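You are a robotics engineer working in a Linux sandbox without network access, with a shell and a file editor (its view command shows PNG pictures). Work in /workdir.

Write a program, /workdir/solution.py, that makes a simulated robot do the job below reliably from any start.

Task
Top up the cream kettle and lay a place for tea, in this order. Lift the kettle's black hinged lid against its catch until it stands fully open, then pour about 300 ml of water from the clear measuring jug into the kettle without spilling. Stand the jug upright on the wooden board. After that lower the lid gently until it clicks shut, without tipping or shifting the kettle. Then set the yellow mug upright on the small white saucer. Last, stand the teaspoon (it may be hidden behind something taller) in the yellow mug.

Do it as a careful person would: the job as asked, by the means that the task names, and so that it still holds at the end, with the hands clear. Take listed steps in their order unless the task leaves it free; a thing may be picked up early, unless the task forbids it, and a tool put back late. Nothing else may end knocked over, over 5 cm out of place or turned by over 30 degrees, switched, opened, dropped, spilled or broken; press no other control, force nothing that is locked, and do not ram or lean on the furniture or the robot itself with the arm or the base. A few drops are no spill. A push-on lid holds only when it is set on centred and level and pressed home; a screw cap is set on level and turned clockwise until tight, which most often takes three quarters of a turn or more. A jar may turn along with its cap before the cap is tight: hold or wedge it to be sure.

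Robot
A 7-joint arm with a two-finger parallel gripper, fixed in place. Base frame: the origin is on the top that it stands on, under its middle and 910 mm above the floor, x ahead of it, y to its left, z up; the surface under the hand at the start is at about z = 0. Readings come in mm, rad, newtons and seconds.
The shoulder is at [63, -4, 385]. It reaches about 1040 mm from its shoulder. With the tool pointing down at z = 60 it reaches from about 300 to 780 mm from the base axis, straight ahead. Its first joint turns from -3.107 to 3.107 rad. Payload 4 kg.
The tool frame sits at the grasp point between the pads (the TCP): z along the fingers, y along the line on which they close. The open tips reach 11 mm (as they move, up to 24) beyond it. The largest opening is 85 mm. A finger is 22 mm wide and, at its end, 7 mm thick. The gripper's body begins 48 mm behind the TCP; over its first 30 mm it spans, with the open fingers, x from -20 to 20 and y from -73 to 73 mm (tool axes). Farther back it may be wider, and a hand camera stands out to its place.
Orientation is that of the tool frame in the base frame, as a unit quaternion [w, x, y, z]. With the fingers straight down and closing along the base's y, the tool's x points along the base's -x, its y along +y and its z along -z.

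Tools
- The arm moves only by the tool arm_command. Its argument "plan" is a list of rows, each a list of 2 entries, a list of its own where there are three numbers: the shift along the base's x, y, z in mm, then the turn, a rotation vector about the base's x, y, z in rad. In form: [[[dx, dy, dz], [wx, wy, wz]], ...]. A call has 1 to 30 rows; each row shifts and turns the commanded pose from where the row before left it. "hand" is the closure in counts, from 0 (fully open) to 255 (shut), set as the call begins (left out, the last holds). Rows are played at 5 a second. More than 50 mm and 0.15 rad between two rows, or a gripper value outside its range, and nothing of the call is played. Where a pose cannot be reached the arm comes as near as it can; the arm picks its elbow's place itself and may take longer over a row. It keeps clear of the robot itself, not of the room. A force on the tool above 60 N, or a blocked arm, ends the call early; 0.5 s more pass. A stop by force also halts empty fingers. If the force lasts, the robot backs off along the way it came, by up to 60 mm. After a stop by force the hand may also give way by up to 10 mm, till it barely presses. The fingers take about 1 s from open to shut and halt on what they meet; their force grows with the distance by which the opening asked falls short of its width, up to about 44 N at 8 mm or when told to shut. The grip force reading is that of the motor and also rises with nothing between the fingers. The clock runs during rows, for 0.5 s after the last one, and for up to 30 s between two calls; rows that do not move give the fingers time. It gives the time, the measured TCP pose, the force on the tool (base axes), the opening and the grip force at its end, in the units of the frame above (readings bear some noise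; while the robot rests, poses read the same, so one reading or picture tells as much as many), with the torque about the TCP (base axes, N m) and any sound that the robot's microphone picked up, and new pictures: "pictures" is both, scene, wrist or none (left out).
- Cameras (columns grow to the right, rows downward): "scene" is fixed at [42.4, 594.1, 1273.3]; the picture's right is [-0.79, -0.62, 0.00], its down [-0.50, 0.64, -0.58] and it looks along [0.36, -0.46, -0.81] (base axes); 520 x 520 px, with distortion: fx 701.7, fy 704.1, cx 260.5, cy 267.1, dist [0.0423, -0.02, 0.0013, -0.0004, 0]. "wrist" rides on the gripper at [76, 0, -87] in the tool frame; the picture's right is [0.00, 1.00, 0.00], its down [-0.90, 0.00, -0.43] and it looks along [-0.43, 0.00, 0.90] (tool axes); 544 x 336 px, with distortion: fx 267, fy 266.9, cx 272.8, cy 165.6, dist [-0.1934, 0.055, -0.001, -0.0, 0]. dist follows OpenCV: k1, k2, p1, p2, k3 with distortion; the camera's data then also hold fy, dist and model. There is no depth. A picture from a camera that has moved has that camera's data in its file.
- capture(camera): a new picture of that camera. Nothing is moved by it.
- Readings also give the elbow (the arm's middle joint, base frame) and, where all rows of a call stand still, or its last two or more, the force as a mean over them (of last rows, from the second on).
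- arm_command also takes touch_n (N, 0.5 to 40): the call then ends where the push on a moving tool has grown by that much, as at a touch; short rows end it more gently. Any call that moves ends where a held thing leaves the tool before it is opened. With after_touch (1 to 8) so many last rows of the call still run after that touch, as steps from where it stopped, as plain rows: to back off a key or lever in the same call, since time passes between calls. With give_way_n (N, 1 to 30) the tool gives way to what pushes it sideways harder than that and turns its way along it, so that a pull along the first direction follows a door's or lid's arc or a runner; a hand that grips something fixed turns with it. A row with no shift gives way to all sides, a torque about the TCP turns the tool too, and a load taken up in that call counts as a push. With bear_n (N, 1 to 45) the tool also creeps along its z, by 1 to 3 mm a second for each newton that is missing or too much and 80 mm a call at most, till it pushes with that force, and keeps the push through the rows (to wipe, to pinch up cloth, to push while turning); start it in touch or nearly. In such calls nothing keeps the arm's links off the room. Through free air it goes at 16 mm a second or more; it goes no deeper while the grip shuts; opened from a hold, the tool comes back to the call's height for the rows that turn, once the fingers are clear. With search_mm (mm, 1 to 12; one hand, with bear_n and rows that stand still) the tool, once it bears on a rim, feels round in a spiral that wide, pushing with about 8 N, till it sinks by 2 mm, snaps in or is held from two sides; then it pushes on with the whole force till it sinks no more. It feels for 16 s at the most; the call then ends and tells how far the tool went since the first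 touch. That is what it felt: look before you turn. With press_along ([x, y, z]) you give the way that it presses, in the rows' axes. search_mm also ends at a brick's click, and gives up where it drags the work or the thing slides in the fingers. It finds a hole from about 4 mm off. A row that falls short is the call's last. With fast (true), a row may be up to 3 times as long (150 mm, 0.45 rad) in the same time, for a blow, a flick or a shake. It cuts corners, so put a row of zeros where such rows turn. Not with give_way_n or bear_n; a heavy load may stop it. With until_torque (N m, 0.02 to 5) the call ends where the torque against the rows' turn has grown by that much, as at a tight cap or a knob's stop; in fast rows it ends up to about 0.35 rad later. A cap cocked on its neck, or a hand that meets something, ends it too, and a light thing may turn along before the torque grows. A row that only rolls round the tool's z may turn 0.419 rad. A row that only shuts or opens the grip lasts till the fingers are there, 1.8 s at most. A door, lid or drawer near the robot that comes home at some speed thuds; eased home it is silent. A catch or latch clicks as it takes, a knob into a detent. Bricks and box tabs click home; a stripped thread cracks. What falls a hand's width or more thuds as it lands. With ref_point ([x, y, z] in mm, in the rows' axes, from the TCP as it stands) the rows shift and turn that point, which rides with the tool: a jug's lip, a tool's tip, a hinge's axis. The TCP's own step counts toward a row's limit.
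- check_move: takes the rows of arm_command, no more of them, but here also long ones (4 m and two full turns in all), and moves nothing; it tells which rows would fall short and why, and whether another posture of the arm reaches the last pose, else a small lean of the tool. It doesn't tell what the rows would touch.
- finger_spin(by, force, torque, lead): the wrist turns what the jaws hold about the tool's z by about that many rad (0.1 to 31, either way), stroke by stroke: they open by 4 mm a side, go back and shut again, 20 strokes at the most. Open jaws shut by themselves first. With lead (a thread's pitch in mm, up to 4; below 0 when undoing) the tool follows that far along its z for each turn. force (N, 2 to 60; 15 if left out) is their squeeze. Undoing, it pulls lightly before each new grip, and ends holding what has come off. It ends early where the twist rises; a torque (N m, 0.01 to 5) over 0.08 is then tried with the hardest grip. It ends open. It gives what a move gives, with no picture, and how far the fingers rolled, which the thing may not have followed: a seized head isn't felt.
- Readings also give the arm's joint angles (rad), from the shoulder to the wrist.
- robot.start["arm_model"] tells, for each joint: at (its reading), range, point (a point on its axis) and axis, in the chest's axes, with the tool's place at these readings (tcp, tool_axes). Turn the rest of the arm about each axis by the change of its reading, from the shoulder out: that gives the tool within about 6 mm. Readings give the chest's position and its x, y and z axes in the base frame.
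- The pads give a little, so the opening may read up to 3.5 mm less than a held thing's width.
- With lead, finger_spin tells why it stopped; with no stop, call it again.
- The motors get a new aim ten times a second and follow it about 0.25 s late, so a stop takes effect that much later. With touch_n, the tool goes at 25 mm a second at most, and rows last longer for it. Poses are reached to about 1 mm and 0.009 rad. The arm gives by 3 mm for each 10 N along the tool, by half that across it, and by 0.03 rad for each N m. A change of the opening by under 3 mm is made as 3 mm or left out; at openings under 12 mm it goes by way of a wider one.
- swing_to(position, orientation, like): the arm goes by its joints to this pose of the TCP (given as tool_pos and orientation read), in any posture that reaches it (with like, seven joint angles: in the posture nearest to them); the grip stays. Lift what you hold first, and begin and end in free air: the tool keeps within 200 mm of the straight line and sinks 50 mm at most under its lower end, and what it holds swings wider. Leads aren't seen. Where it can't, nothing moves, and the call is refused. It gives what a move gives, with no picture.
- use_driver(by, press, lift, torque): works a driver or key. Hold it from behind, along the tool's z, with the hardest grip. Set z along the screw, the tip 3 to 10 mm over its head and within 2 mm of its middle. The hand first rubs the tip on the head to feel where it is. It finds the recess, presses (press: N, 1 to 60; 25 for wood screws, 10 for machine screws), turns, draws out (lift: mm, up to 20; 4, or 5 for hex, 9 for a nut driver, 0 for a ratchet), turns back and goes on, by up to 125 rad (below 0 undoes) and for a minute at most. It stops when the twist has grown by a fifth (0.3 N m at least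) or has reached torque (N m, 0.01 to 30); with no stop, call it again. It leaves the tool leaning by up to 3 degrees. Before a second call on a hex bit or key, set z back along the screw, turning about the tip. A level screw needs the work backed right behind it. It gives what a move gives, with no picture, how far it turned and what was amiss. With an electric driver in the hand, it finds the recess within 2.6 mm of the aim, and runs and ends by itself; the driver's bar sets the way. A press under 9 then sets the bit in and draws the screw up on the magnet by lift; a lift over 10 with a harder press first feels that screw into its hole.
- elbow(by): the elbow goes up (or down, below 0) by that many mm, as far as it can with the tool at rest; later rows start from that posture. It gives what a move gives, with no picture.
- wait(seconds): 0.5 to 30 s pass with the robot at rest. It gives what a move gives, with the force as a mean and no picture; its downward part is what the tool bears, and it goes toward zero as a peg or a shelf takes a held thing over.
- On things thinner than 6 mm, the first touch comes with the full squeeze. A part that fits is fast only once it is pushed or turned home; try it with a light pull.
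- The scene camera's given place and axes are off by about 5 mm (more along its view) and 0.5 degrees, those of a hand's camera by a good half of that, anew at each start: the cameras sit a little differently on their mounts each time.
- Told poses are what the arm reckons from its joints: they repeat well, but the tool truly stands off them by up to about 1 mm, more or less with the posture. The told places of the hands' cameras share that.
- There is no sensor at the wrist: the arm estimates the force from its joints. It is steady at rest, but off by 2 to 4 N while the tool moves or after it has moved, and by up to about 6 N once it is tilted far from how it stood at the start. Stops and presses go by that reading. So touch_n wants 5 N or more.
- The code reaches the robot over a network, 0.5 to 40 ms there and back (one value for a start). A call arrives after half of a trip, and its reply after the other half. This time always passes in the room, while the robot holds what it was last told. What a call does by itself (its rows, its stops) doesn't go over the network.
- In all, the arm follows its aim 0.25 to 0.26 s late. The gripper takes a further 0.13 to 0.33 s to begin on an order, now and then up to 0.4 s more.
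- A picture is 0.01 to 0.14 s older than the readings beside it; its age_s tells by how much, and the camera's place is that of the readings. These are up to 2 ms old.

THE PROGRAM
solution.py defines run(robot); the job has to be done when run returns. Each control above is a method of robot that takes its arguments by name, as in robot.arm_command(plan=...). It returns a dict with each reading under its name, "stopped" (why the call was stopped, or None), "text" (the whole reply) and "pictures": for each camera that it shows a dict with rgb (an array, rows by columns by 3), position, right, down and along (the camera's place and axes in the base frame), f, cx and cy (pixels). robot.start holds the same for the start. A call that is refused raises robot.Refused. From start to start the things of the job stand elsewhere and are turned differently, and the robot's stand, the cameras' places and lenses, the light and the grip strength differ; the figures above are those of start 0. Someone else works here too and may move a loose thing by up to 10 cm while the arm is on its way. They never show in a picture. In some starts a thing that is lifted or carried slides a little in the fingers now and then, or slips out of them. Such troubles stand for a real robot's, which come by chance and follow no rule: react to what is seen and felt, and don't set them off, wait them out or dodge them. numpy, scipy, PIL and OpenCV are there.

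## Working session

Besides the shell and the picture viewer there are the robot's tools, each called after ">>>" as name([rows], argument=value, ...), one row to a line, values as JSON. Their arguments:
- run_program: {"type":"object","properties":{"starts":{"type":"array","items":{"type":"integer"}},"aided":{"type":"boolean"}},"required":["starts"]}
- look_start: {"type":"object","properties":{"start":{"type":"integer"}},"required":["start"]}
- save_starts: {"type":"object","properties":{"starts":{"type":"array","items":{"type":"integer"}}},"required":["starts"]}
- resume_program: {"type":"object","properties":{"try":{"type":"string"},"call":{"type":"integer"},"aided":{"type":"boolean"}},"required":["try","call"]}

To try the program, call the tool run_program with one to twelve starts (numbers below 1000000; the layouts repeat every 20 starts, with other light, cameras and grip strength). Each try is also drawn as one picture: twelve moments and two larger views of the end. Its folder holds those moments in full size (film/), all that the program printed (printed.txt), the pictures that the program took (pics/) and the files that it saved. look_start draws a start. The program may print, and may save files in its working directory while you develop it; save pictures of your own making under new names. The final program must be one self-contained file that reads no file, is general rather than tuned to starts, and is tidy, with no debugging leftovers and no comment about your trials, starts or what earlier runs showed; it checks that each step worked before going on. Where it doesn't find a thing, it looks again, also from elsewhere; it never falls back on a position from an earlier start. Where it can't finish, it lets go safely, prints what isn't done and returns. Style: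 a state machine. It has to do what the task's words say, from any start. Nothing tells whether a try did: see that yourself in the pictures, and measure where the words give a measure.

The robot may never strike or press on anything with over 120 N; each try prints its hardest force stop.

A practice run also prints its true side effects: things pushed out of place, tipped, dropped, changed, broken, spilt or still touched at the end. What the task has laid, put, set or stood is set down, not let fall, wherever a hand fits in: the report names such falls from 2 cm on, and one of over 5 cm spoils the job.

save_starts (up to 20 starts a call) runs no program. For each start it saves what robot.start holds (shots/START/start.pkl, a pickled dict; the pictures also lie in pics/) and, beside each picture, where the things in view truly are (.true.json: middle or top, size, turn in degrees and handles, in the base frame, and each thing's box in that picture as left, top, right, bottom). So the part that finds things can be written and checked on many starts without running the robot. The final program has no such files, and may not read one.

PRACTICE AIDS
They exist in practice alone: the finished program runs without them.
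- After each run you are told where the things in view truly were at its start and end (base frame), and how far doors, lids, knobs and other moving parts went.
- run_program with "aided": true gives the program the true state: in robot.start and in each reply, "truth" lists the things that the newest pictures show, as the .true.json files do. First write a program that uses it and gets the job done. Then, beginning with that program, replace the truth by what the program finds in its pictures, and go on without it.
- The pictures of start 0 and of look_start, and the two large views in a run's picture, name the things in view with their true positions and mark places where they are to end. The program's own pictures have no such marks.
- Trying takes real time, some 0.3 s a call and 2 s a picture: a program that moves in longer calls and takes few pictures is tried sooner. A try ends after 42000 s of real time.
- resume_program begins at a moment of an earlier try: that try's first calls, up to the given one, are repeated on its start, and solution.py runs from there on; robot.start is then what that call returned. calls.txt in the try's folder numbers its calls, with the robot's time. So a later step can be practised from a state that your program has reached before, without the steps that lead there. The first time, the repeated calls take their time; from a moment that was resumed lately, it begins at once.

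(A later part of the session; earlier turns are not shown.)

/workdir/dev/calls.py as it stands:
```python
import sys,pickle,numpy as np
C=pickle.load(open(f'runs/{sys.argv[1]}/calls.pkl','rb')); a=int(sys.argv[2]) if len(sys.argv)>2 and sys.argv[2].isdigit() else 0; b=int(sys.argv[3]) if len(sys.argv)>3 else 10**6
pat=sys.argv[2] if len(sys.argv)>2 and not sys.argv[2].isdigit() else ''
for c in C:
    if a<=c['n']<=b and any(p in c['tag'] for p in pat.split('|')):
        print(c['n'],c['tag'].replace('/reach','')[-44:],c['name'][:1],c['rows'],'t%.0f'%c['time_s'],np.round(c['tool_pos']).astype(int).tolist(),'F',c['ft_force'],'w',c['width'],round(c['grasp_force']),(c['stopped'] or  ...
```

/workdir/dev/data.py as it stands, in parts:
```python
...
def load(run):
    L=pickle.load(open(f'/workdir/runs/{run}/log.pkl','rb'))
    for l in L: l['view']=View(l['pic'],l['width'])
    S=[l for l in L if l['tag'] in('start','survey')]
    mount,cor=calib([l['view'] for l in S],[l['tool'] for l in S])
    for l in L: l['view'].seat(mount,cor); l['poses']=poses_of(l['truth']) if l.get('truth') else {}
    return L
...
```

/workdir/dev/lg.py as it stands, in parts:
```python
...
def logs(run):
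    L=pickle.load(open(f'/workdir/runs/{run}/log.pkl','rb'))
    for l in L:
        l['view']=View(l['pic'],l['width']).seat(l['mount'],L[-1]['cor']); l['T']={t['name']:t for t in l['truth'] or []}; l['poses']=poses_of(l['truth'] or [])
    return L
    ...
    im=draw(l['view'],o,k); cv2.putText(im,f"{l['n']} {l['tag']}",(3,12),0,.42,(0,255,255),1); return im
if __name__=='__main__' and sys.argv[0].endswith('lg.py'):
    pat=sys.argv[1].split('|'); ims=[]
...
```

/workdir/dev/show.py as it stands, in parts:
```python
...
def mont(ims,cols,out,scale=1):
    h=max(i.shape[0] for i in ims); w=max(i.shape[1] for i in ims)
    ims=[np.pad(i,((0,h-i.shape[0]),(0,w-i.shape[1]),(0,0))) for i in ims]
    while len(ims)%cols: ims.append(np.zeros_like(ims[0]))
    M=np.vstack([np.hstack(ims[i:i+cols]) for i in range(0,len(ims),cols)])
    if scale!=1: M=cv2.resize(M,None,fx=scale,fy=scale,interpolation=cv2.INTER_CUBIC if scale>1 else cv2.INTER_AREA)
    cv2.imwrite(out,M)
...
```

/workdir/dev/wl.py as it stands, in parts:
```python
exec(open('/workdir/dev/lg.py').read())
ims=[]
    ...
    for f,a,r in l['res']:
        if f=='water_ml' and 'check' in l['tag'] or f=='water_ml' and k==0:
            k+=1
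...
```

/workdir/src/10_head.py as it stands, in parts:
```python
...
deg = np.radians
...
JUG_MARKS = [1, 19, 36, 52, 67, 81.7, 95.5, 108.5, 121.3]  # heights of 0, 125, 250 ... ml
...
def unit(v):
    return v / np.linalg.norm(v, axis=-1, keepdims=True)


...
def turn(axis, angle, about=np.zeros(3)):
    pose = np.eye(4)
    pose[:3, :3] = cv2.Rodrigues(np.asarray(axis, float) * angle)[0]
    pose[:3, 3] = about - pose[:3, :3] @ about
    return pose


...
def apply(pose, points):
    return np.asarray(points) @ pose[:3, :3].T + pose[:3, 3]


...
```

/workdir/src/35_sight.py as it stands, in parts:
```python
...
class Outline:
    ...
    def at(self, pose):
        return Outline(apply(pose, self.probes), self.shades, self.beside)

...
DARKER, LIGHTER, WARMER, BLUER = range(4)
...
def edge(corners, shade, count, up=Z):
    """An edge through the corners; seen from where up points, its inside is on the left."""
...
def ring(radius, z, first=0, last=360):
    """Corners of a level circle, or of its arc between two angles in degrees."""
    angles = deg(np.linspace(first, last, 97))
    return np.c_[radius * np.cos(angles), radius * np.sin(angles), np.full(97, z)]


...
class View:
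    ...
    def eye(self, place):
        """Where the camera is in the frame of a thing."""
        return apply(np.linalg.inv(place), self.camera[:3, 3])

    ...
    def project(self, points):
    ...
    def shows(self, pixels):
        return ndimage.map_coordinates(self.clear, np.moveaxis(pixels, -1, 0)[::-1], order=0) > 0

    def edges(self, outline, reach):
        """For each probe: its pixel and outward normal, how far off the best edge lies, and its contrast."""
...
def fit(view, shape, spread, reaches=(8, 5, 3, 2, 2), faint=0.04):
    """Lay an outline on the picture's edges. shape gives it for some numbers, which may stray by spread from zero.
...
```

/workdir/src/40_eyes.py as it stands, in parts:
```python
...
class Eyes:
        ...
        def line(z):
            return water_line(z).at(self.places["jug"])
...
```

View /workdir/view/a.png

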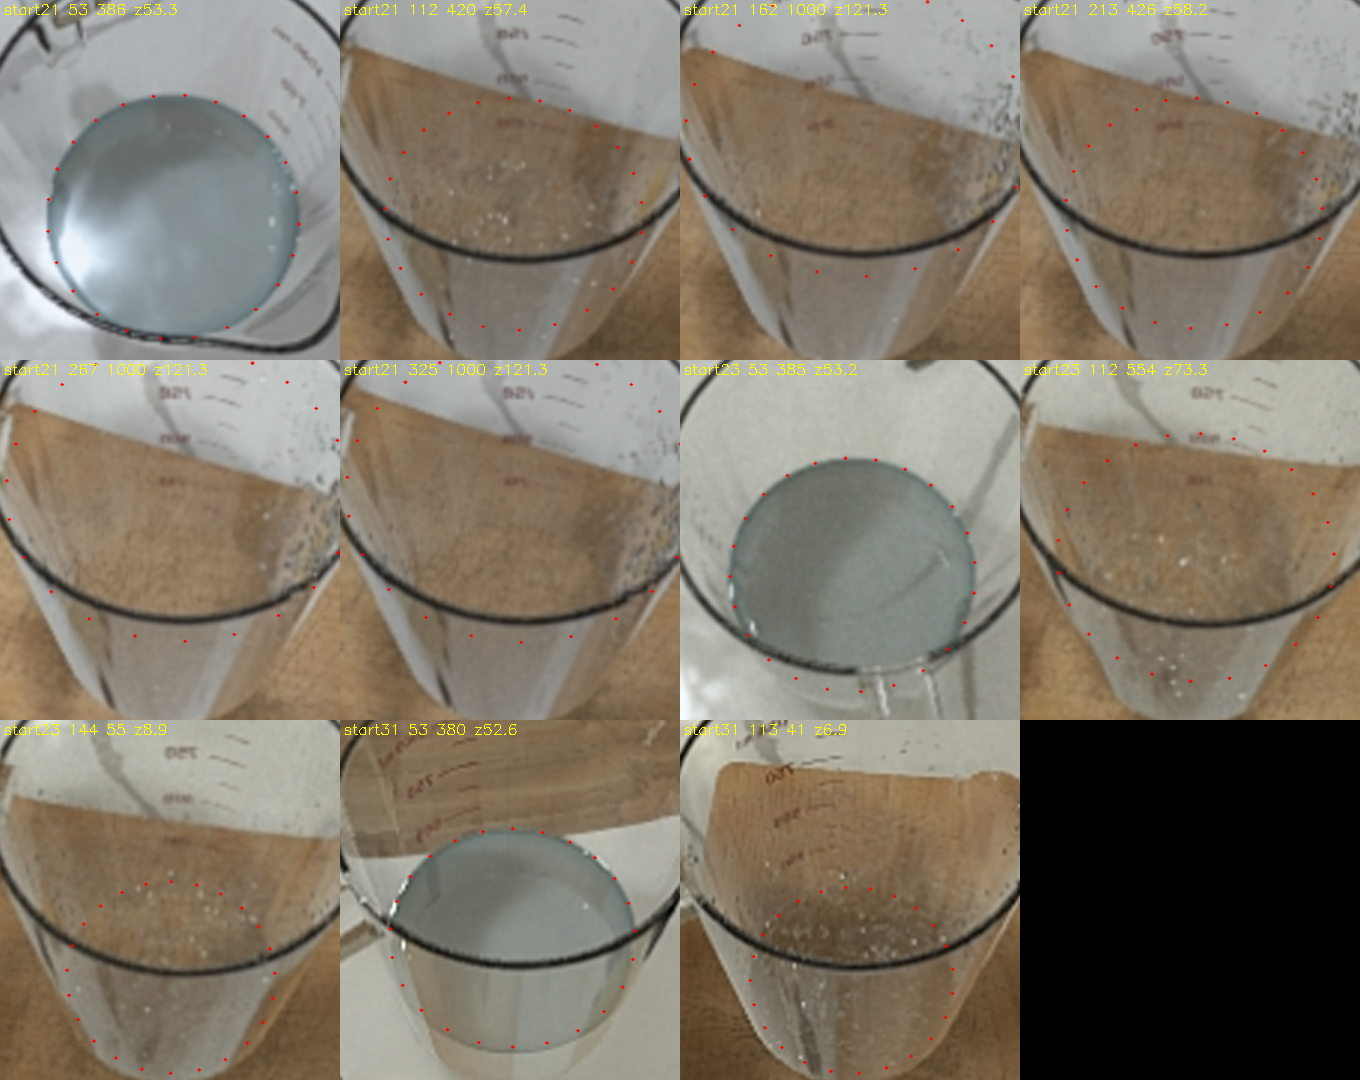

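```bash
cd /workdir && cat > dev/gauge.py <<'E'
# unrolled side of the kettle around its gauge. usage: gauge.py runs...
exec(open('/workdir/dev/lg.py').read())
def unroll(v,P,a0,res=.25):
    a,z=np.meshgrid(deg(a0)+np.arange(-25,25,res)/70,np.arange(170,0,-res)); r=np.interp(z,[10,197],[77,58])
    uv=v.project(apply(P,np.stack([r*np.cos(a),r*np.sin(a),z],-1))).astype(np.float32)
    return cv2.remap(np.ascontiguousarray(v.picture['rgb'][:,:,::-1]),uv[...,0],uv[...,1],cv2.INTER_CUBIC),v.shows(uv)[200:].mean()
if __name__=='__main__':
  ims=[]
  for run in sys.argv[2:]:
    for l in logs(run):
        if 'kettle' not in l['places']: continue
        P=l['poses'].get('kettle',l['places']['kettle']); v=l['view']; e=v.eye(P); A=float(sys.argv[1])
        d=e-apply(turn(Z,deg(A)),[70,0,60]); c=unit(d)@apply(turn(Z,deg(A)),[1,0,.1])
        if c>.55 and np.linalg.norm(d)<520:
            im,s=unroll(v,P,A)
            if s>.8:
                for z in range(0,170,10): cv2.line(im,(0,(170-z)*4),(12 if z%50 else 30,(170-z)*4),(0,0,255),1)
                cv2.putText(im,f"{run[9:]} {l['n']} {np.linalg.norm(d):.0f}",(3,14),0,.5,(0,255,255),1); ims.append(im)
  print(len(ims)); mont(ims[:16],8,'view/a.png')
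E
python3 dev/gauge.py -90 015_start12 016_start21 016_start23 016_start31
```

```text
4
```

View /workdir/view/a.png

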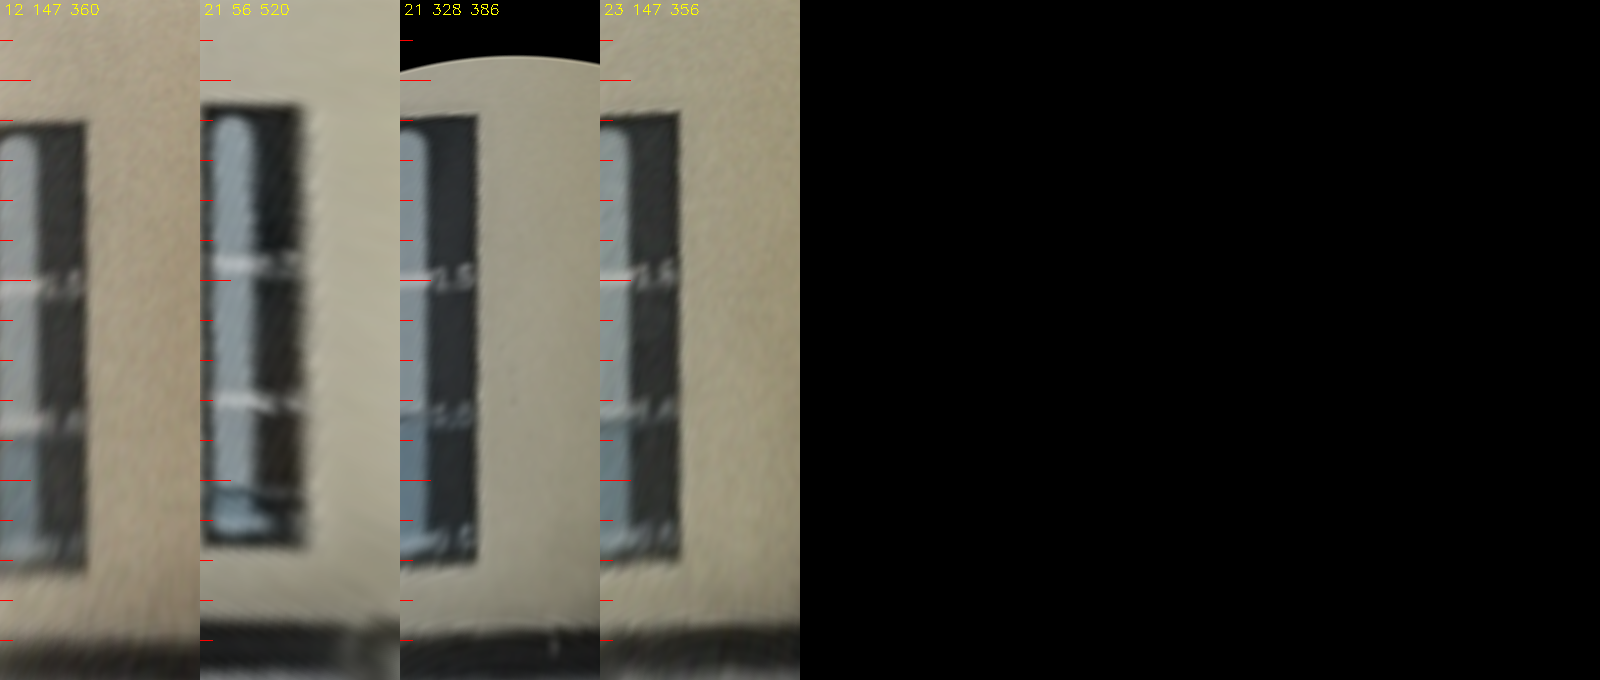

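```bash
cd /workdir && cat > dev/gauge.py <<'E'
# unrolled side of the kettle around its gauge. usage: gauge.py runs...
exec(open('/workdir/dev/lg.py').read())
A=-107
def unroll(v,P,a0,res=.2):
    a,z=np.meshgrid(deg(a0)+np.arange(-12,12,res)/70,np.arange(115,20,-res)); r=np.interp(z,[10,197],[77,58])
    uv=v.project(apply(P,np.stack([r*np.cos(a),r*np.sin(a),z],-1))).astype(np.float32)
    return cv2.remap(np.ascontiguousarray(v.picture['rgb'][:,:,::-1]),uv[...,0],uv[...,1],cv2.INTER_CUBIC),v.shows(uv)[200:].mean()
ims=[]
for run in sys.argv[1:]:
    best={}; k=0
    for l in logs(run):
        if 'tip' in l['tag']: k=l['n']//12
        if 'kettle' not in l['places']: continue
        P=l['poses'].get('kettle',l['places']['kettle']); v=l['view']; e=v.eye(P)
        d=e-apply(turn(Z,deg(A)),[70,0,60]); c=unit(d)@apply(turn(Z,deg(A)),[1,0,.1]); q=c/np.linalg.norm(d)
        if c>.3:
            im,s=unroll(v,P,A)
            if s>.8 and q>best.get(k,(0,))[0]:
                im=cv2.normalize(im,None,0,255,cv2.NORM_MINMAX)
                for z in range(20,115,5): cv2.line(im,(0,(115-z)*5),(8 if z%10 else 20,(115-z)*5),(0,0,255),1)
                cv2.putText(im,f"{run[9:]}:{l['n']}",(3,14),0,.5,(0,255,255),1); best[k]=(q,im)
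    ims+=[b[1] for b in best.values()]
print(len(ims)); mont(ims[:28],14,'view/a.png')
E
python3 dev/gauge.py 015_start12 015_start0 016_start21 016_start23 016_start31 013_start4
```

```text
9
```

View /workdir/view/a.png

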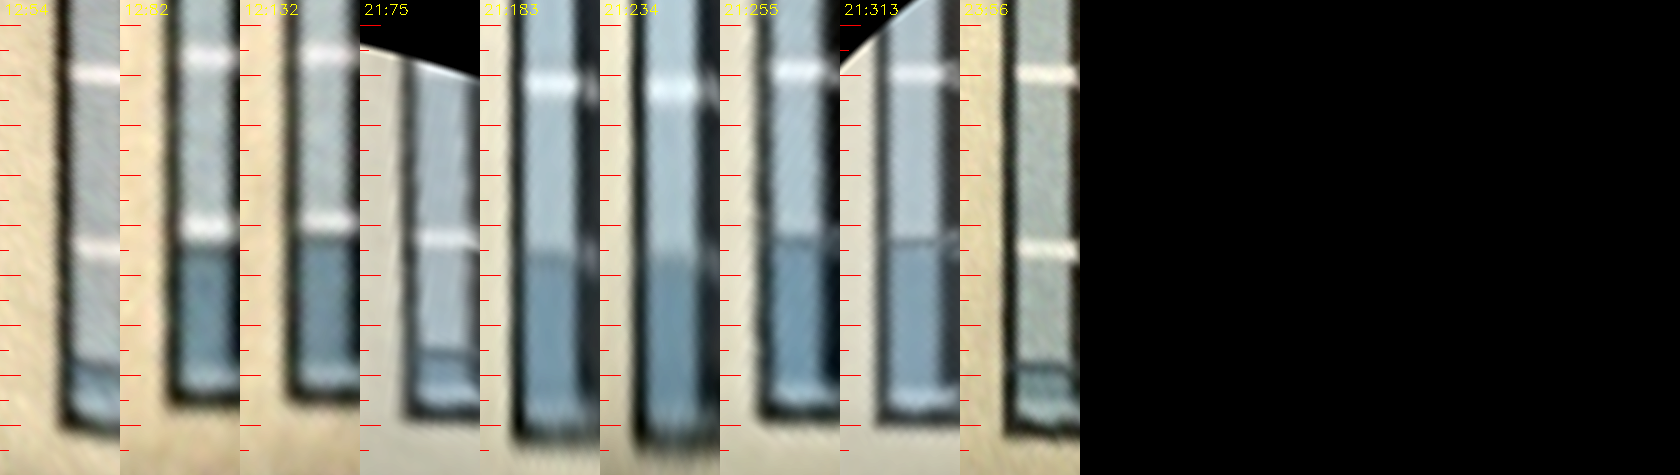

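```bash
cd /workdir && cat > dev/gauge.py <<'E'
# profile along the kettle's gauge. usage: gauge.py runs...
exec(open('/workdir/dev/lg.py').read())
ZS=np.arange(22,112,.2)
def profile(v,P):
    a,z=np.meshgrid(deg(-107)+np.arange(-6,18,.5)/70,ZS); r=np.interp(z,[10,197],[77,58])
    uv=v.project(apply(P,np.stack([r*np.cos(a),r*np.sin(a),z],-1))).astype(np.float32)
    im=cv2.remap(np.ascontiguousarray(v.picture['rgb']).astype(np.float32),uv[...,0],uv[...,1],cv2.INTER_CUBIC)
    col=ndimage.uniform_filter1d((im[...,2]-.6*im[...,0])[100:350].mean(0),12); j=int(np.clip(np.argmax(col),4,43))
    return im[:,j-4:j+4].mean(1),v.shows(uv)[20:300,j].mean()
rows=[]
for run in sys.argv[1:]:
    k=0; best={}
    for l in logs(run):
        if 'tip' in l['tag']: k=l['n']//12
        if 'kettle' not in l['places']: continue
        P=l['poses'].get('kettle',l['places']['kettle']); v=l['view']; d=v.eye(P)-apply(turn(Z,deg(-101)),[70,0,60]); c=unit(d)@apply(turn(Z,deg(-101)),[1,0,.1]); q=c/np.linalg.norm(d)*267
        if c>.3:
            p,s=profile(v,P)
            if s>.95: best.setdefault(k,[]).append((q,l['n'],p))
    for k,b in best.items():
        for q,n,p in sorted(b,key=lambda x:-x[0])[:2]: rows.append((f"{run[4:]}:{n} {q:.2f}px/mm",p))
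ims=[]
for t,p in rows[:16]:
    im=np.full((150,900,3),255,np.uint8)
    for z in range(25,112,5): cv2.line(im,((z-22)*10,0),((z-22)*10,150),(200,200,200) if z%10 else (120,120,120),1); cv2.putText(im,str(z),((z-22)*10-8,148),0,.35,(0,0,0),1)
    for ch,colr in ((0,(0,0,255)),(2,(255,0,0))): cv2.polylines(im,[np.c_[(ZS-22)*10,140-135*p[:,ch]/p.max()].astype(np.int32)],False,colr,1,cv2.LINE_AA)
    cv2.putText(im,t,(560,125),0,.5,(0,100,0),1); ims.append(im)
print(len(rows)); mont(ims,2,'view/a.png')
E
python3 dev/gauge.py 015_start12 016_start21 016_start23 014_start12
```

```text
16
```

View /workdir/view/a.png

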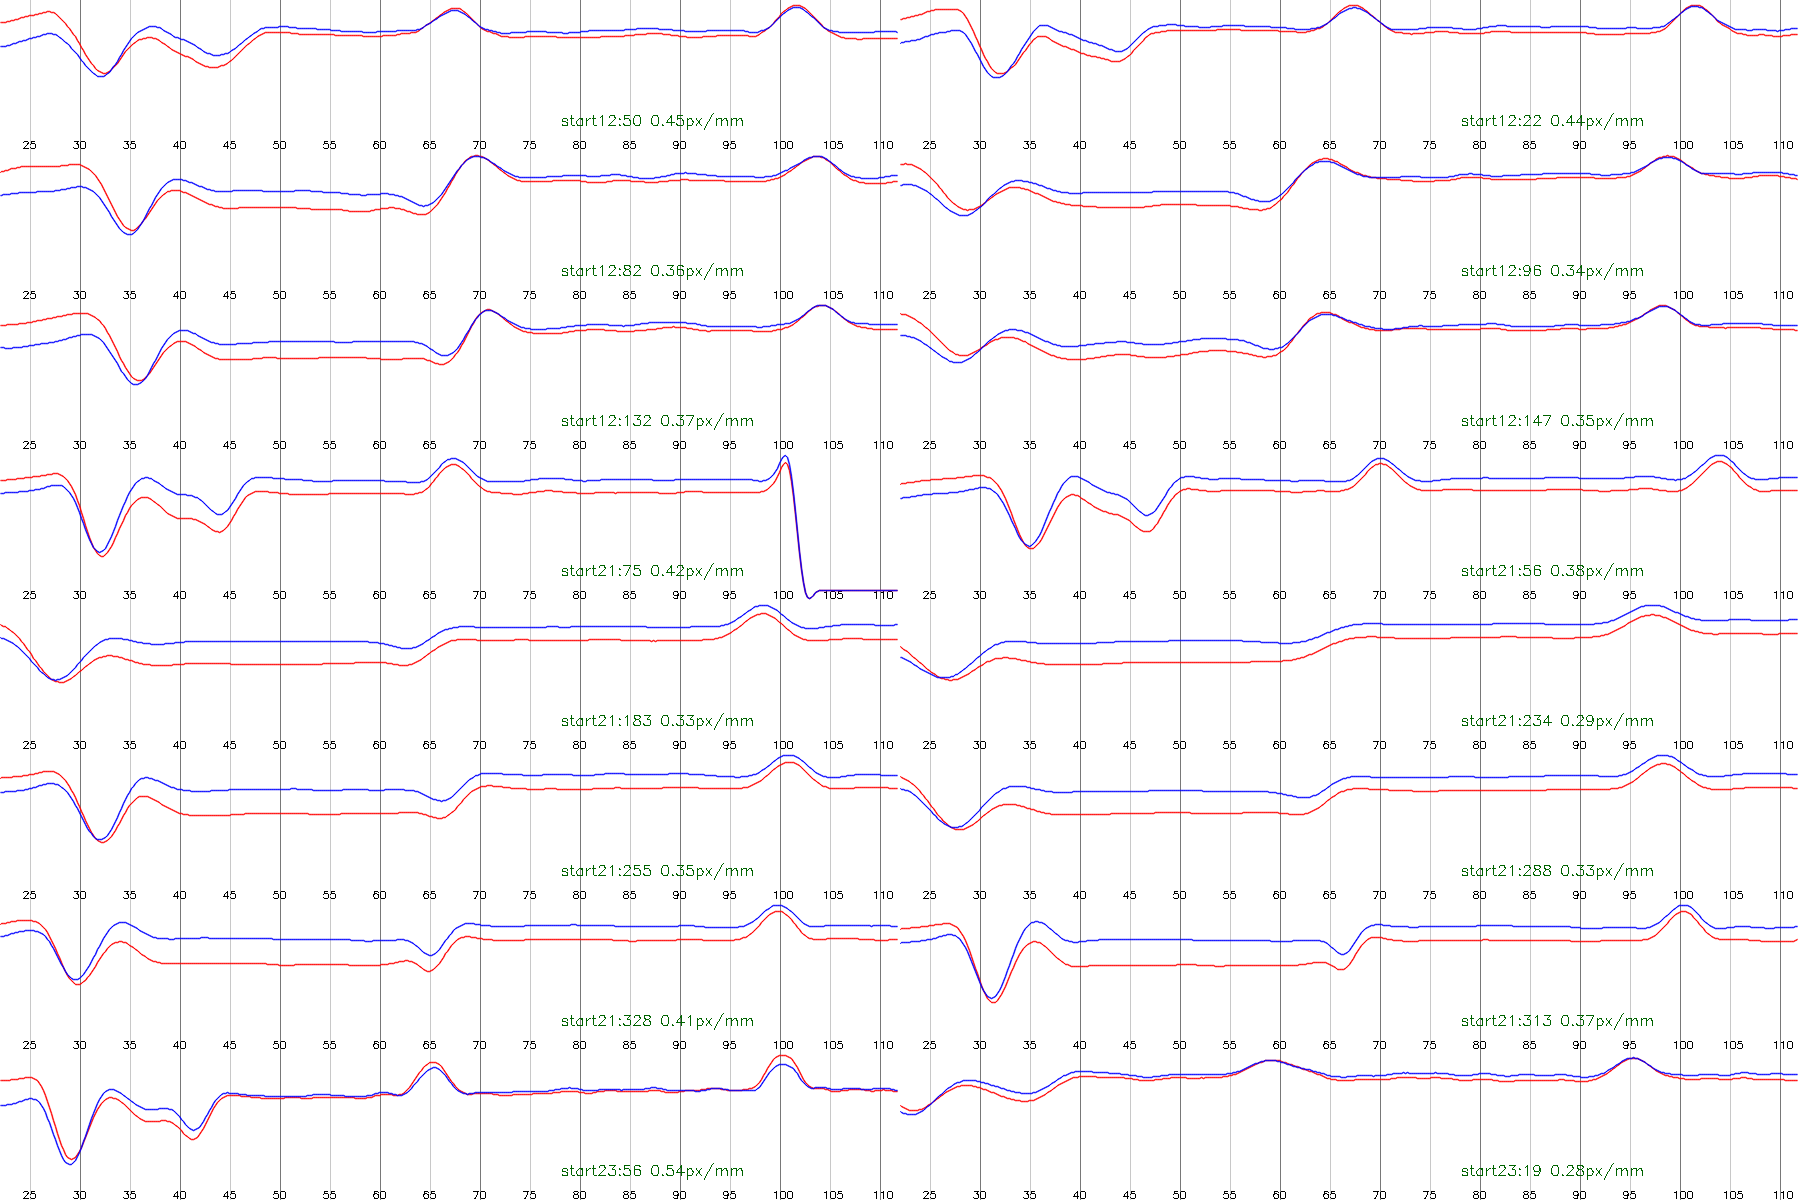

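```bash
cd /workdir && cat > dev/weigh.py <<'E'
import sys,pickle,numpy as np
np.set_printoptions(precision=2,suppress=True,linewidth=160)
for run in sys.argv[1:]:
    C=pickle.load(open(f'runs/{run}/calls.pkl','rb'))
    for i,c in enumerate(C):
        if c['tag']=='pour/tip' and C[i-1]['tag'].endswith('carry'):
            j=i
            while C[j+1]['tag'] in('pour/tip','pour/rest'): j+=1
            a,b=C[i-1],C[j]; print(run,a['n'],b['n'],'dF',np.subtract(b['ft_force'],a['ft_force']),'T',np.array(a['wrist_torque']),np.array(b['wrist_torque']),'|T|',np.hypot(*a['wrist_torque'][:2]).round(2),np.hypot(*b['wrist_torque'][:2]).round(2),np.round(a['joint angles'],1))
E
python3 dev/weigh.py 013_start4 015_start12 015_start0 016_start21 016_start23 016_start31; python3 dev/lg.py '71|74|76|78|93|96|98|100' 4 015_start12 016_start21 >/dev/null
```

```text
013_start4 62 74 dF [-0.6 -1.2  1.3] T [ 0.05  0.39 -0.25] [ 0.29  0.18 -0.15] |T| 0.39 0.34 [ 1.2  0.7  1.3  2.2  0.6  0.3 -1.8]
013_start4 122 133 dF [-0.7 -1.4 -1.3] T [ 0.43  0.33 -0.3 ] [ 0.27  0.09 -0.21] |T| 0.54 0.28 [ 1.1  0.7  1.   2.3  1.3  0.5 -2.5]
013_start4 181 192 dF [-0.1  0.2 -0.6] T [ 0.28  0.18 -0.13] [ 0.09  0.14 -0.15] |T| 0.33 0.17 [ 1.   0.6  0.8  2.3  1.4  0.6 -2.6]
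013_start4 240 251 dF [ 0.1 -0.9 -1.2] T [ 0.26  0.16 -0.3 ] [ 0.21  0.17 -0.21] |T| 0.31 0.27 [ 0.9  0.6  0.8  2.2  1.4  0.7 -2.6]
013_start4 299 310 dF [ 0.1 -2.4 -0.5] T [ 0.12  0.13 -0.24] [ 0.49  0.08 -0.17] |T| 0.18 0.5 [ 0.9  0.6  0.7  2.2  1.4  0.7 -2.6]
013_start4 358 369 dF [ 0.2  0.7 -0.6] T [ 0.09  0.21 -0.14] [ 0.01  0.12 -0.34] |T| 0.23 0.12 [ 0.9  0.5  0.7  2.3  1.4  0.7 -2.6]
013_start4 418 429 dF [-1.2 -1.2 -0.4] T [ 0.    0.23 -0.32] [ 0.26  0.03 -0.08] |T| 0.23 0.26 [ 0.5  0.4  0.5  2.4  2.2  0.7 -3. ]
015_start12 65 77 dF [-0.1  1.4  2.7] T [ 0.55 -0.18 -0.11] [ 0.12 -0.18 -0.15] |T| 0.58 0.22 [ 0.5  1.  -0.1  1.  -2.  -1.2  1.4]
015_start12 116 127 dF [ 0.4 -1.5  0.3] T [-0.09 -0.24  0.1 ] [-0.07 -0.12  0.38] |T| 0.26 0.14 [ 0.6  0.5  0.1  2.  -0.9 -0.6  0.5]
015_start0 90 102 dF [1.4 0.4 3.9] T [-0.02 -0.62  0.09] [ 0.03 -0.36  0.12] |T| 0.62 0.36 [-0.6  0.9  0.1  1.2  1.9 -1.3 -1.1]
015_start0 139 150 dF [ 0.1  0.2 -0.6] T [-0.16 -0.26  0.05] [-0.01 -0.21  0.06] |T| 0.31 0.21 [-0.6  0.9  0.1  1.1  2.  -1.3 -1.3]
016_start21 86 99 dF [ 0.7 -0.1  4. ] T [ 0.43 -0.14  0.36] [0.31 0.12 0.43] |T| 0.45 0.33 [ 0.8  0.8  0.1  1.4 -1.8 -0.8  1.2]
016_start21 135 149 dF [ 0.4  1.9 -0.1] T [0.44 0.18 0.46] [0.1  0.25 0.34] |T| 0.48 0.27 [ 0.7  0.6  0.1  2.1 -0.5 -0.7  0.2]
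016_start21 185 200 dF [2.  0.2 1.4] T [ 0.22 -0.13  0.3 ] [0.44 0.35 0.34] |T| 0.26 0.56 [ 0.8  0.8  0.2  1.5 -1.8 -0.7  1.1]
016_start21 236 250 dF [0.  1.  1.1] T [ 0.11 -0.15  0.21] [ 0.07 -0.07 -0.03] |T| 0.19 0.1 [ 0.7  0.9  0.1  1.  -2.1 -1.   1.4]
016_start21 290 305 dF [1.6 1.3 0.6] T [ 0.32 -0.06  0.49] [0.31 0.22 0.46] |T| 0.33 0.38 [ 0.8  0.8  0.2  1.5 -1.8 -0.7  1.1]
016_start23 86 99 dF [1.2 0.6 4.7] T [0.54 0.15 0.41] [0.12 0.08 0.46] |T| 0.56 0.14 [-0.7  0.5 -0.2  2.2 -1.2  1.   2.6]
016_start31 87 100 dF [ 1.5 -0.4  4.9] T [-0.13  0.51 -0.28] [-0.16  0.31 -0.16] |T| 0.53 0.35 [ 0.1  0.5 -0.2  2.4  1.6 -1.1 -0.2]
```

View /workdir/view/a.png

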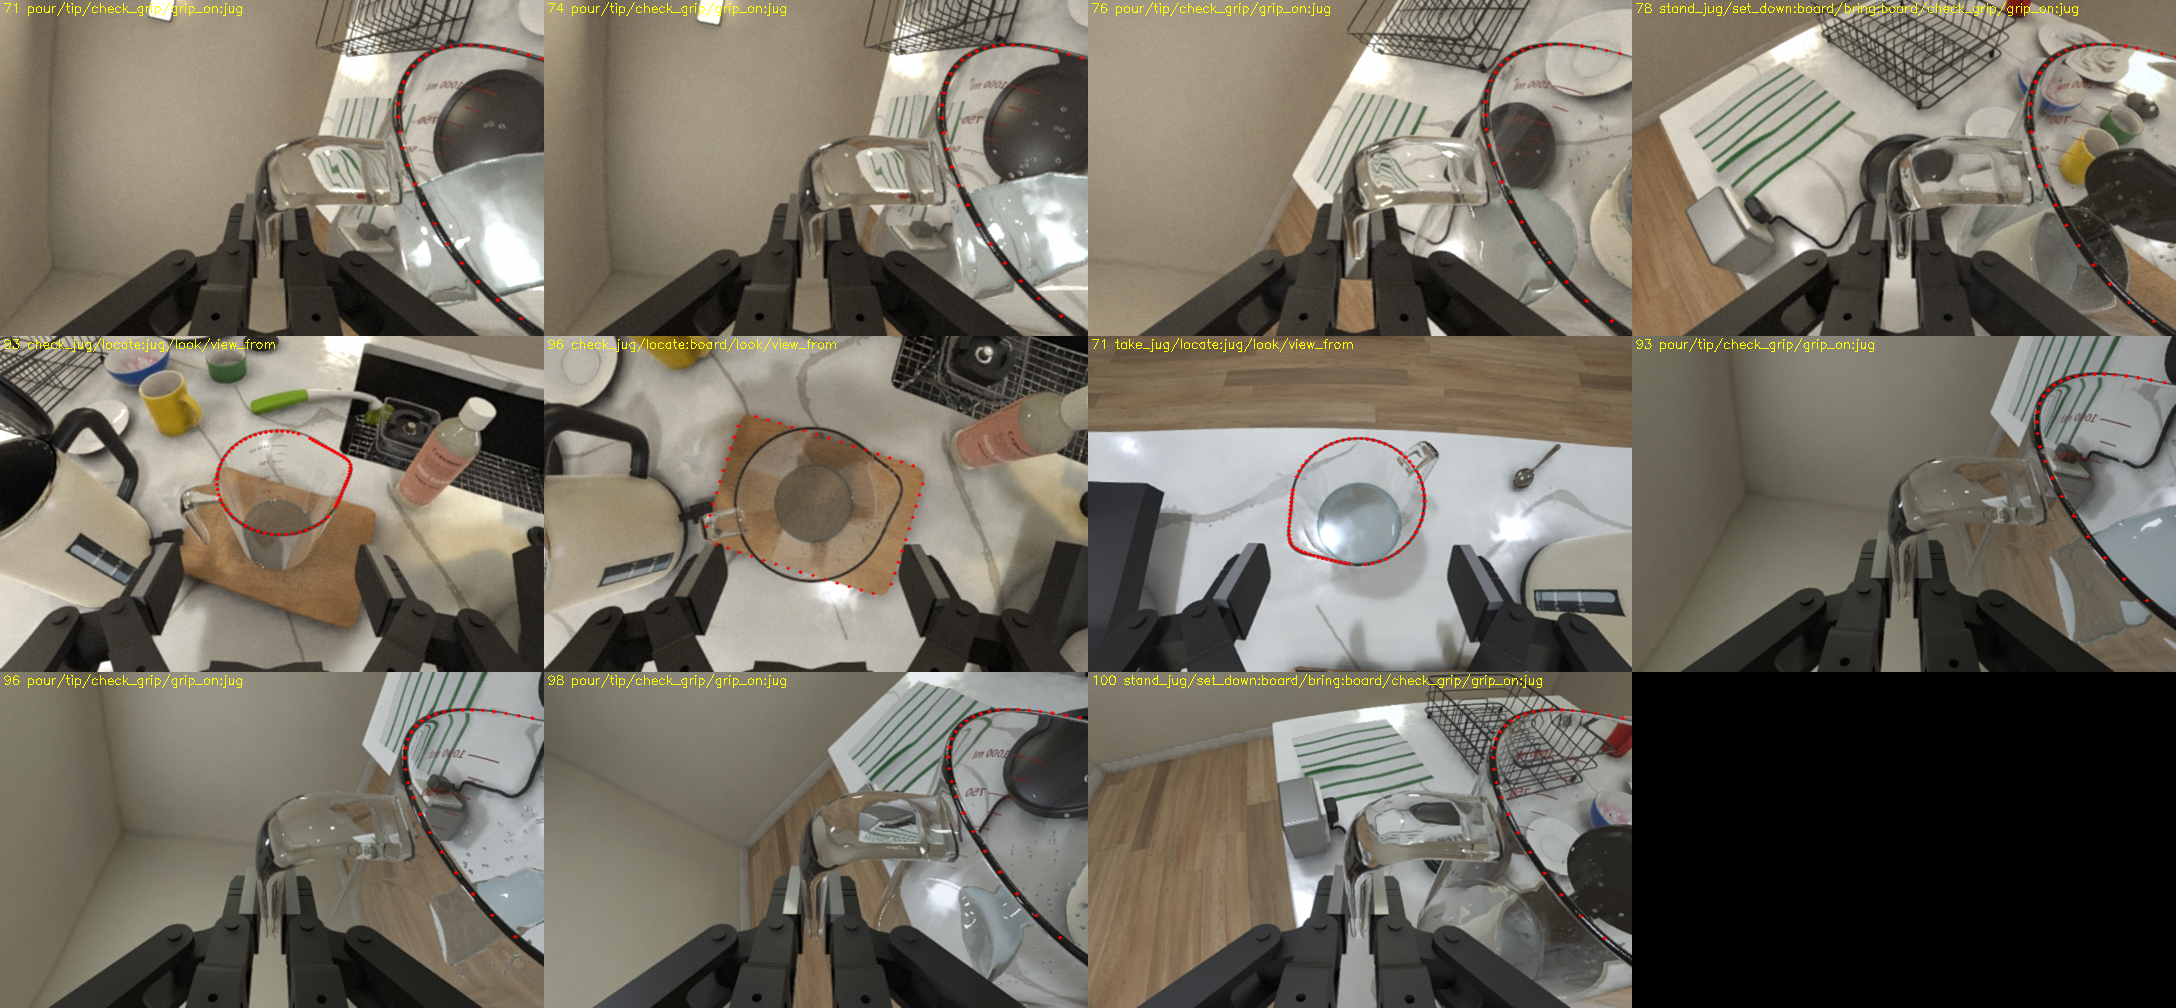

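```bash
cd /workdir
python3 dev/calls.py 016_start31 128 160 | cut -c1-150; python3 dev/calls.py 016_start27 66 82 | cut -c1-150;  python3 dev/calls.py 016_start23 "shut_lid/swing_lid" | tail -8 | cut -c1-150; sed -n 68,80p runs/016_start27/calls.txt
```

```text
128 shut_lid/swing_lid a 6 t297 [513, 323, 283] F [-0.4, 1.3, 4.5] w 23.9 24  
129 shut_lid/swing_lid a 6 t299 [500, 332, 281] F [-2.5, 1.4, 4.1] w 23.9 24  
130 shut_lid/swing_lid a 6 t300 [490, 340, 277] F [-3.0, 2.4, 3.2] w 23.9 23  
131 shut_lid/swing_lid a 6 t302 [479, 348, 271] F [-1.9, -0.3, 0.3] w 23.9 24  
132 shut_lid/swing_lid a 6 t304 [470, 355, 262] F [-2.8, -2.3, 2.3] w 23.9 24  
133 shut_lid/swing_lid a 6 t306 [462, 361, 252] F [-1.3, 1.5, 3.5] w 23.9 24  
134 shut_lid/swing_lid a 10 t308 [456, 365, 242] F [-1.4, -3.2, 3.7] w 23.9 23  
135 shut_lid/swing_lid a 4 t310 [455, 366, 241] F [0.4, -1.4, 5.2] w 23.9 24  
136 shut_lid/swing_lid a 2 t311 [455, 366, 240] F [-0.2, -1.8, 6.6] w 23.9 24  
137 shut_lid/swing_lid a 2 t312 [455, 366, 240] F [-1.1, -2.7, 8.7] w 23.9 23  
138 shut_lid/swing_lid a 2 t313 [455, 366, 240] F [-1.5, -3.6, 10.7] w 23.9 24  
139 shut_lid/swing_lid a 2 t314 [454, 367, 240] F [-0.2, -3.7, 11.1] w 23.6 24  
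140 shut_lid/swing_lid a 2 t314 [454, 367, 239] F [0.4, -2.9, 11.9] w 23.6 24  
141 shut_lid/swing_lid/release/open_to a 3 t317 [454, 367, 240] F [-0.2, -1.6, 1.4] w 49.7 0  
142 shut_lid/swing_lid/release a 9 t319 [418, 328, 319] F [-1.7, -0.9, 0.1] w 49.7 0  
143 shut_lid/swing_lid/release/open_to a 3 t321 [419, 328, 319] F [-1.8, -0.9, 0.6] w 85.1 0  
145 recover/release/open_to a 3 t322 [419, 328, 319] F [-2.0, -0.9, 0.8] w 85.1 0  
147 shut_lid/locate:kettle/look/view_from/travel a 13 t326 [483, 317, 347] F [0.3, -0.2, 2.8] w 85.1 0  
150 shut_lid/swing_lid/grasp:kettle/travel a 16 t330 [514, 332, 323] F [-0.2, 1.6, 0.7] w 85.1 0  
152 shut_lid/swing_lid/grasp:kettle/open_to a 3 t332 [514, 332, 323] F [-0.5, 1.3, 1.1] w 49.1 0  
153 shut_lid/swing_lid/grasp:kettle a 9 t337 [470, 367, 241] F [-1.0, 0.8, 1.0] w 49.1 0  
154 shut_lid/swing_lid/grasp:kettle/open_to a 3 t338 [470, 367, 241] F [-0.2, 1.9, -0.1] w 23.9 24  
155 shut_lid/swing_lid a 2 t339 [470, 367, 241] F [-1.4, 2.5, -0.1] w 23.9 24  
156 shut_lid/swing_lid a 4 t341 [470, 368, 241] F [-1.9, -0.4, 3.5] w 23.9 24  
157 shut_lid/swing_lid a 2 t342 [469, 368, 241] F [-2.4, -1.6, 6.2] w 23.9 24  
158 shut_lid/swing_lid a 2 t342 [469, 368, 241] F [-0.3, -1.1, 7.7] w 23.9 24  
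159 shut_lid/swing_lid a 2 t343 [469, 368, 241] F [-0.2, -0.8, 9.4] w 23.9 24  
160 shut_lid/swing_lid a 2 t344 [468, 368, 241] F [-0.3, -0.7, 11.0] w 23.9 24  
66 take_jug/locate:kettle/look/view_from/travel a 19 t128 [581, 11, 416] F [-0.7, 2.1, 1.3] w 84.8 0  
68 take_jug/locate:jug/look/view_from/travel a 1 t130 [580, 11, 436] F [-0.6, 1.3, 1.1] w 84.8 0  
70 recover/release/open_to a 3 t131 [579, 10, 436] F [-0.5, 1.4, 0.6] w 84.8 0  
72 take_jug/locate:kettle/look/view_from/travel a 17 t135 [580, 11, 415] F [-0.4, 0.6, 0.3] w 84.8 0  
74 take_jug/locate:jug/look/view_from/travel a 1 t137 [579, 10, 435] F [-0.8, 0.8, 1.2] w 84.8 0  
76 recover/release/open_to a 3 t138 [579, 10, 435] F [-0.6, 0.5, 1.4] w 84.8 0  
78 take_jug/locate:kettle/look/view_from/travel a 17 t142 [581, 11, 417] F [-1.5, 1.0, 2.2] w 84.8 0  
80 take_jug/locate:jug/look/view_from/travel a 1 t144 [580, 10, 437] F [-0.4, 0.7, 0.8] w 84.8 0  
82 recover/release/open_to a 3 t145 [580, 9, 436] F [-0.6, 0.8, 0.7] w 84.8 0  
167 shut_lid/swing_lid a 2 t389 [625, -8, 241] F [-0.9, -5.2, 6.0] w 23.5 37  
168 shut_lid/swing_lid a 2 t390 [625, -8, 240] F [0.0, -6.2, 5.9] w 23.5 37  
169 shut_lid/swing_lid a 2 t391 [625, -7, 240] F [-1.6, -5.8, 8.6] w 23.5 37  
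170 shut_lid/swing_lid a 2 t392 [625, -7, 240] F [-1.0, -5.7, 10.9] w 23.5 37  
171 shut_lid/swing_lid a 2 t393 [625, -5, 237] F [2.2, -6.2, 5.5] w 23.5 37  ['heard: click']
172 shut_lid/swing_lid/release/open_to a 3 t395 [625, -5, 237] F [-2.2, -1.3, 1.5] w 49.7 0  
173 shut_lid/swing_lid/release a 9 t397 [596, 44, 318] F [-1.9, 0.0, 2.3] w 49.7 0  
174 shut_lid/swing_lid/release/open_to a 3 t399 [596, 44, 317] F [-1.6, -0.1, 3.1] w 85.3 0  
68 130.0 s arm_command
69 131.2 s arm_command
70 131.5 s check_move
71 135.4 s arm_command
72 135.4 s capture
73 137.1 s arm_command
74 138.2 s arm_command
75 138.5 s check_move
76 142.4 s arm_command
77 142.5 s capture
78 144.0 s arm_command
79 145.2 s arm_command
80 145.4 s check_move
```

```bash
cd /workdir && cat > dev/t.py <<'E'
exec(open('/workdir/dev/lg.py').read())
for run in ('013_start4','015_start0','015_start12','016_start21','016_start23','016_start27','016_start31'):
  out=[]
  for l in logs(run):
    for f,a,r in l['res']:
        if f=='water_ml':
            P=[x for x in l['res'] if x[0]=='match'][-1][2]; v=l['view']; e=v.eye(P); far=np.degrees(np.arctan2(-e[1],-e[0]))
            def line(z):
                rad=46.2+.081*z
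                return (edge(ring(rad,z,far-95,far+95),DARKER,32)+edge(ring(rad+.8,z,far-95,far+95),BLUER,32)).at(P)
            def score(z):
                _,_,o,c=v.edges(line(z),2); return np.nanmean((c>.04)&(abs(o)<1))
            zs=np.arange(8,75,1.); s=[score(z) for z in zs]; z=zs[np.argmax(s)]
            x,q=fit(v,lambda c:line(z+c[0]),[5],(3,2,2),.04)
            out.append(f"{l['n']}:{np.interp(r,125*np.arange(9),JUG_MARKS):.1f}/{z+x[0]:.1f}({max(s):.2f},{q:.2f})")
  print(run,' '.join(out))
E
python3 dev/t.py
```

```text
013_start4 44:52.0/52.0(0.77,0.77) 91:24.1/24.3(0.84,0.88) 101:24.2/24.3(0.81,0.83) 150:23.1/23.1(0.84,0.89) 160:22.9/23.1(0.84,0.89) 209:22.3/22.3(0.81,0.84) 219:22.7/22.7(0.88,0.88) 268:21.5/21.6(0.84,0.84) 278:22.2/22.5(0.81,0.81) 327:21.6/21.8(0.84,0.88) 337:21.6/21.6(0.84,0.89) 386:21.7/21.8(0.84,0.86) 396:21.5/21.6(0.89,0.89) 449:21.5/21.6(0.84,0.88)
015_start0 50:54.7/54.6(0.92,0.94) 66:54.3/54.2(0.92,0.92) 76:55.0/55.1(0.83,0.83) 115:20.2/20.3(0.84,0.86) 124:20.2/20.3(0.84,0.83) 163:17.7/17.7(0.84,0.83)
015_start12 50:52.7/52.6(0.78,0.78) 93:19.6/19.7(0.77,0.83) 102:19.7/19.7(0.81,0.84) 144:15.7/15.7(0.77,0.80)
016_start21 53:53.3/53.3(0.92,0.94) 71:53.0/52.8(0.94,0.97) 112:57.4/10.8(0.22,0.28) 121:57.0/73.2(0.16,0.19) 162:121.3/72.9(0.19,0.23) 171:99.4/43.2(0.17,0.25) 213:58.2/43.2(0.17,0.22) 222:57.4/57.2(0.16,0.22) 267:121.3/7.5(0.20,0.22) 276:121.3/43.1(0.17,0.19) 325:121.3/7.8(0.17,0.22)
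016_start23 53:53.2/53.1(0.80,0.80) 70:53.1/53.2(0.81,0.80) 112:73.3/8.7(0.22,0.25) 122:12.8/13.3(0.22,0.30) 144:8.9/8.5(0.20,0.22)
016_start27 53:53.4/53.2(0.94,0.94)
016_start31 53:52.6/52.6(0.70,0.70) 71:52.7/52.6(0.69,0.73) 113:6.9/6.3(0.33,0.41)
```

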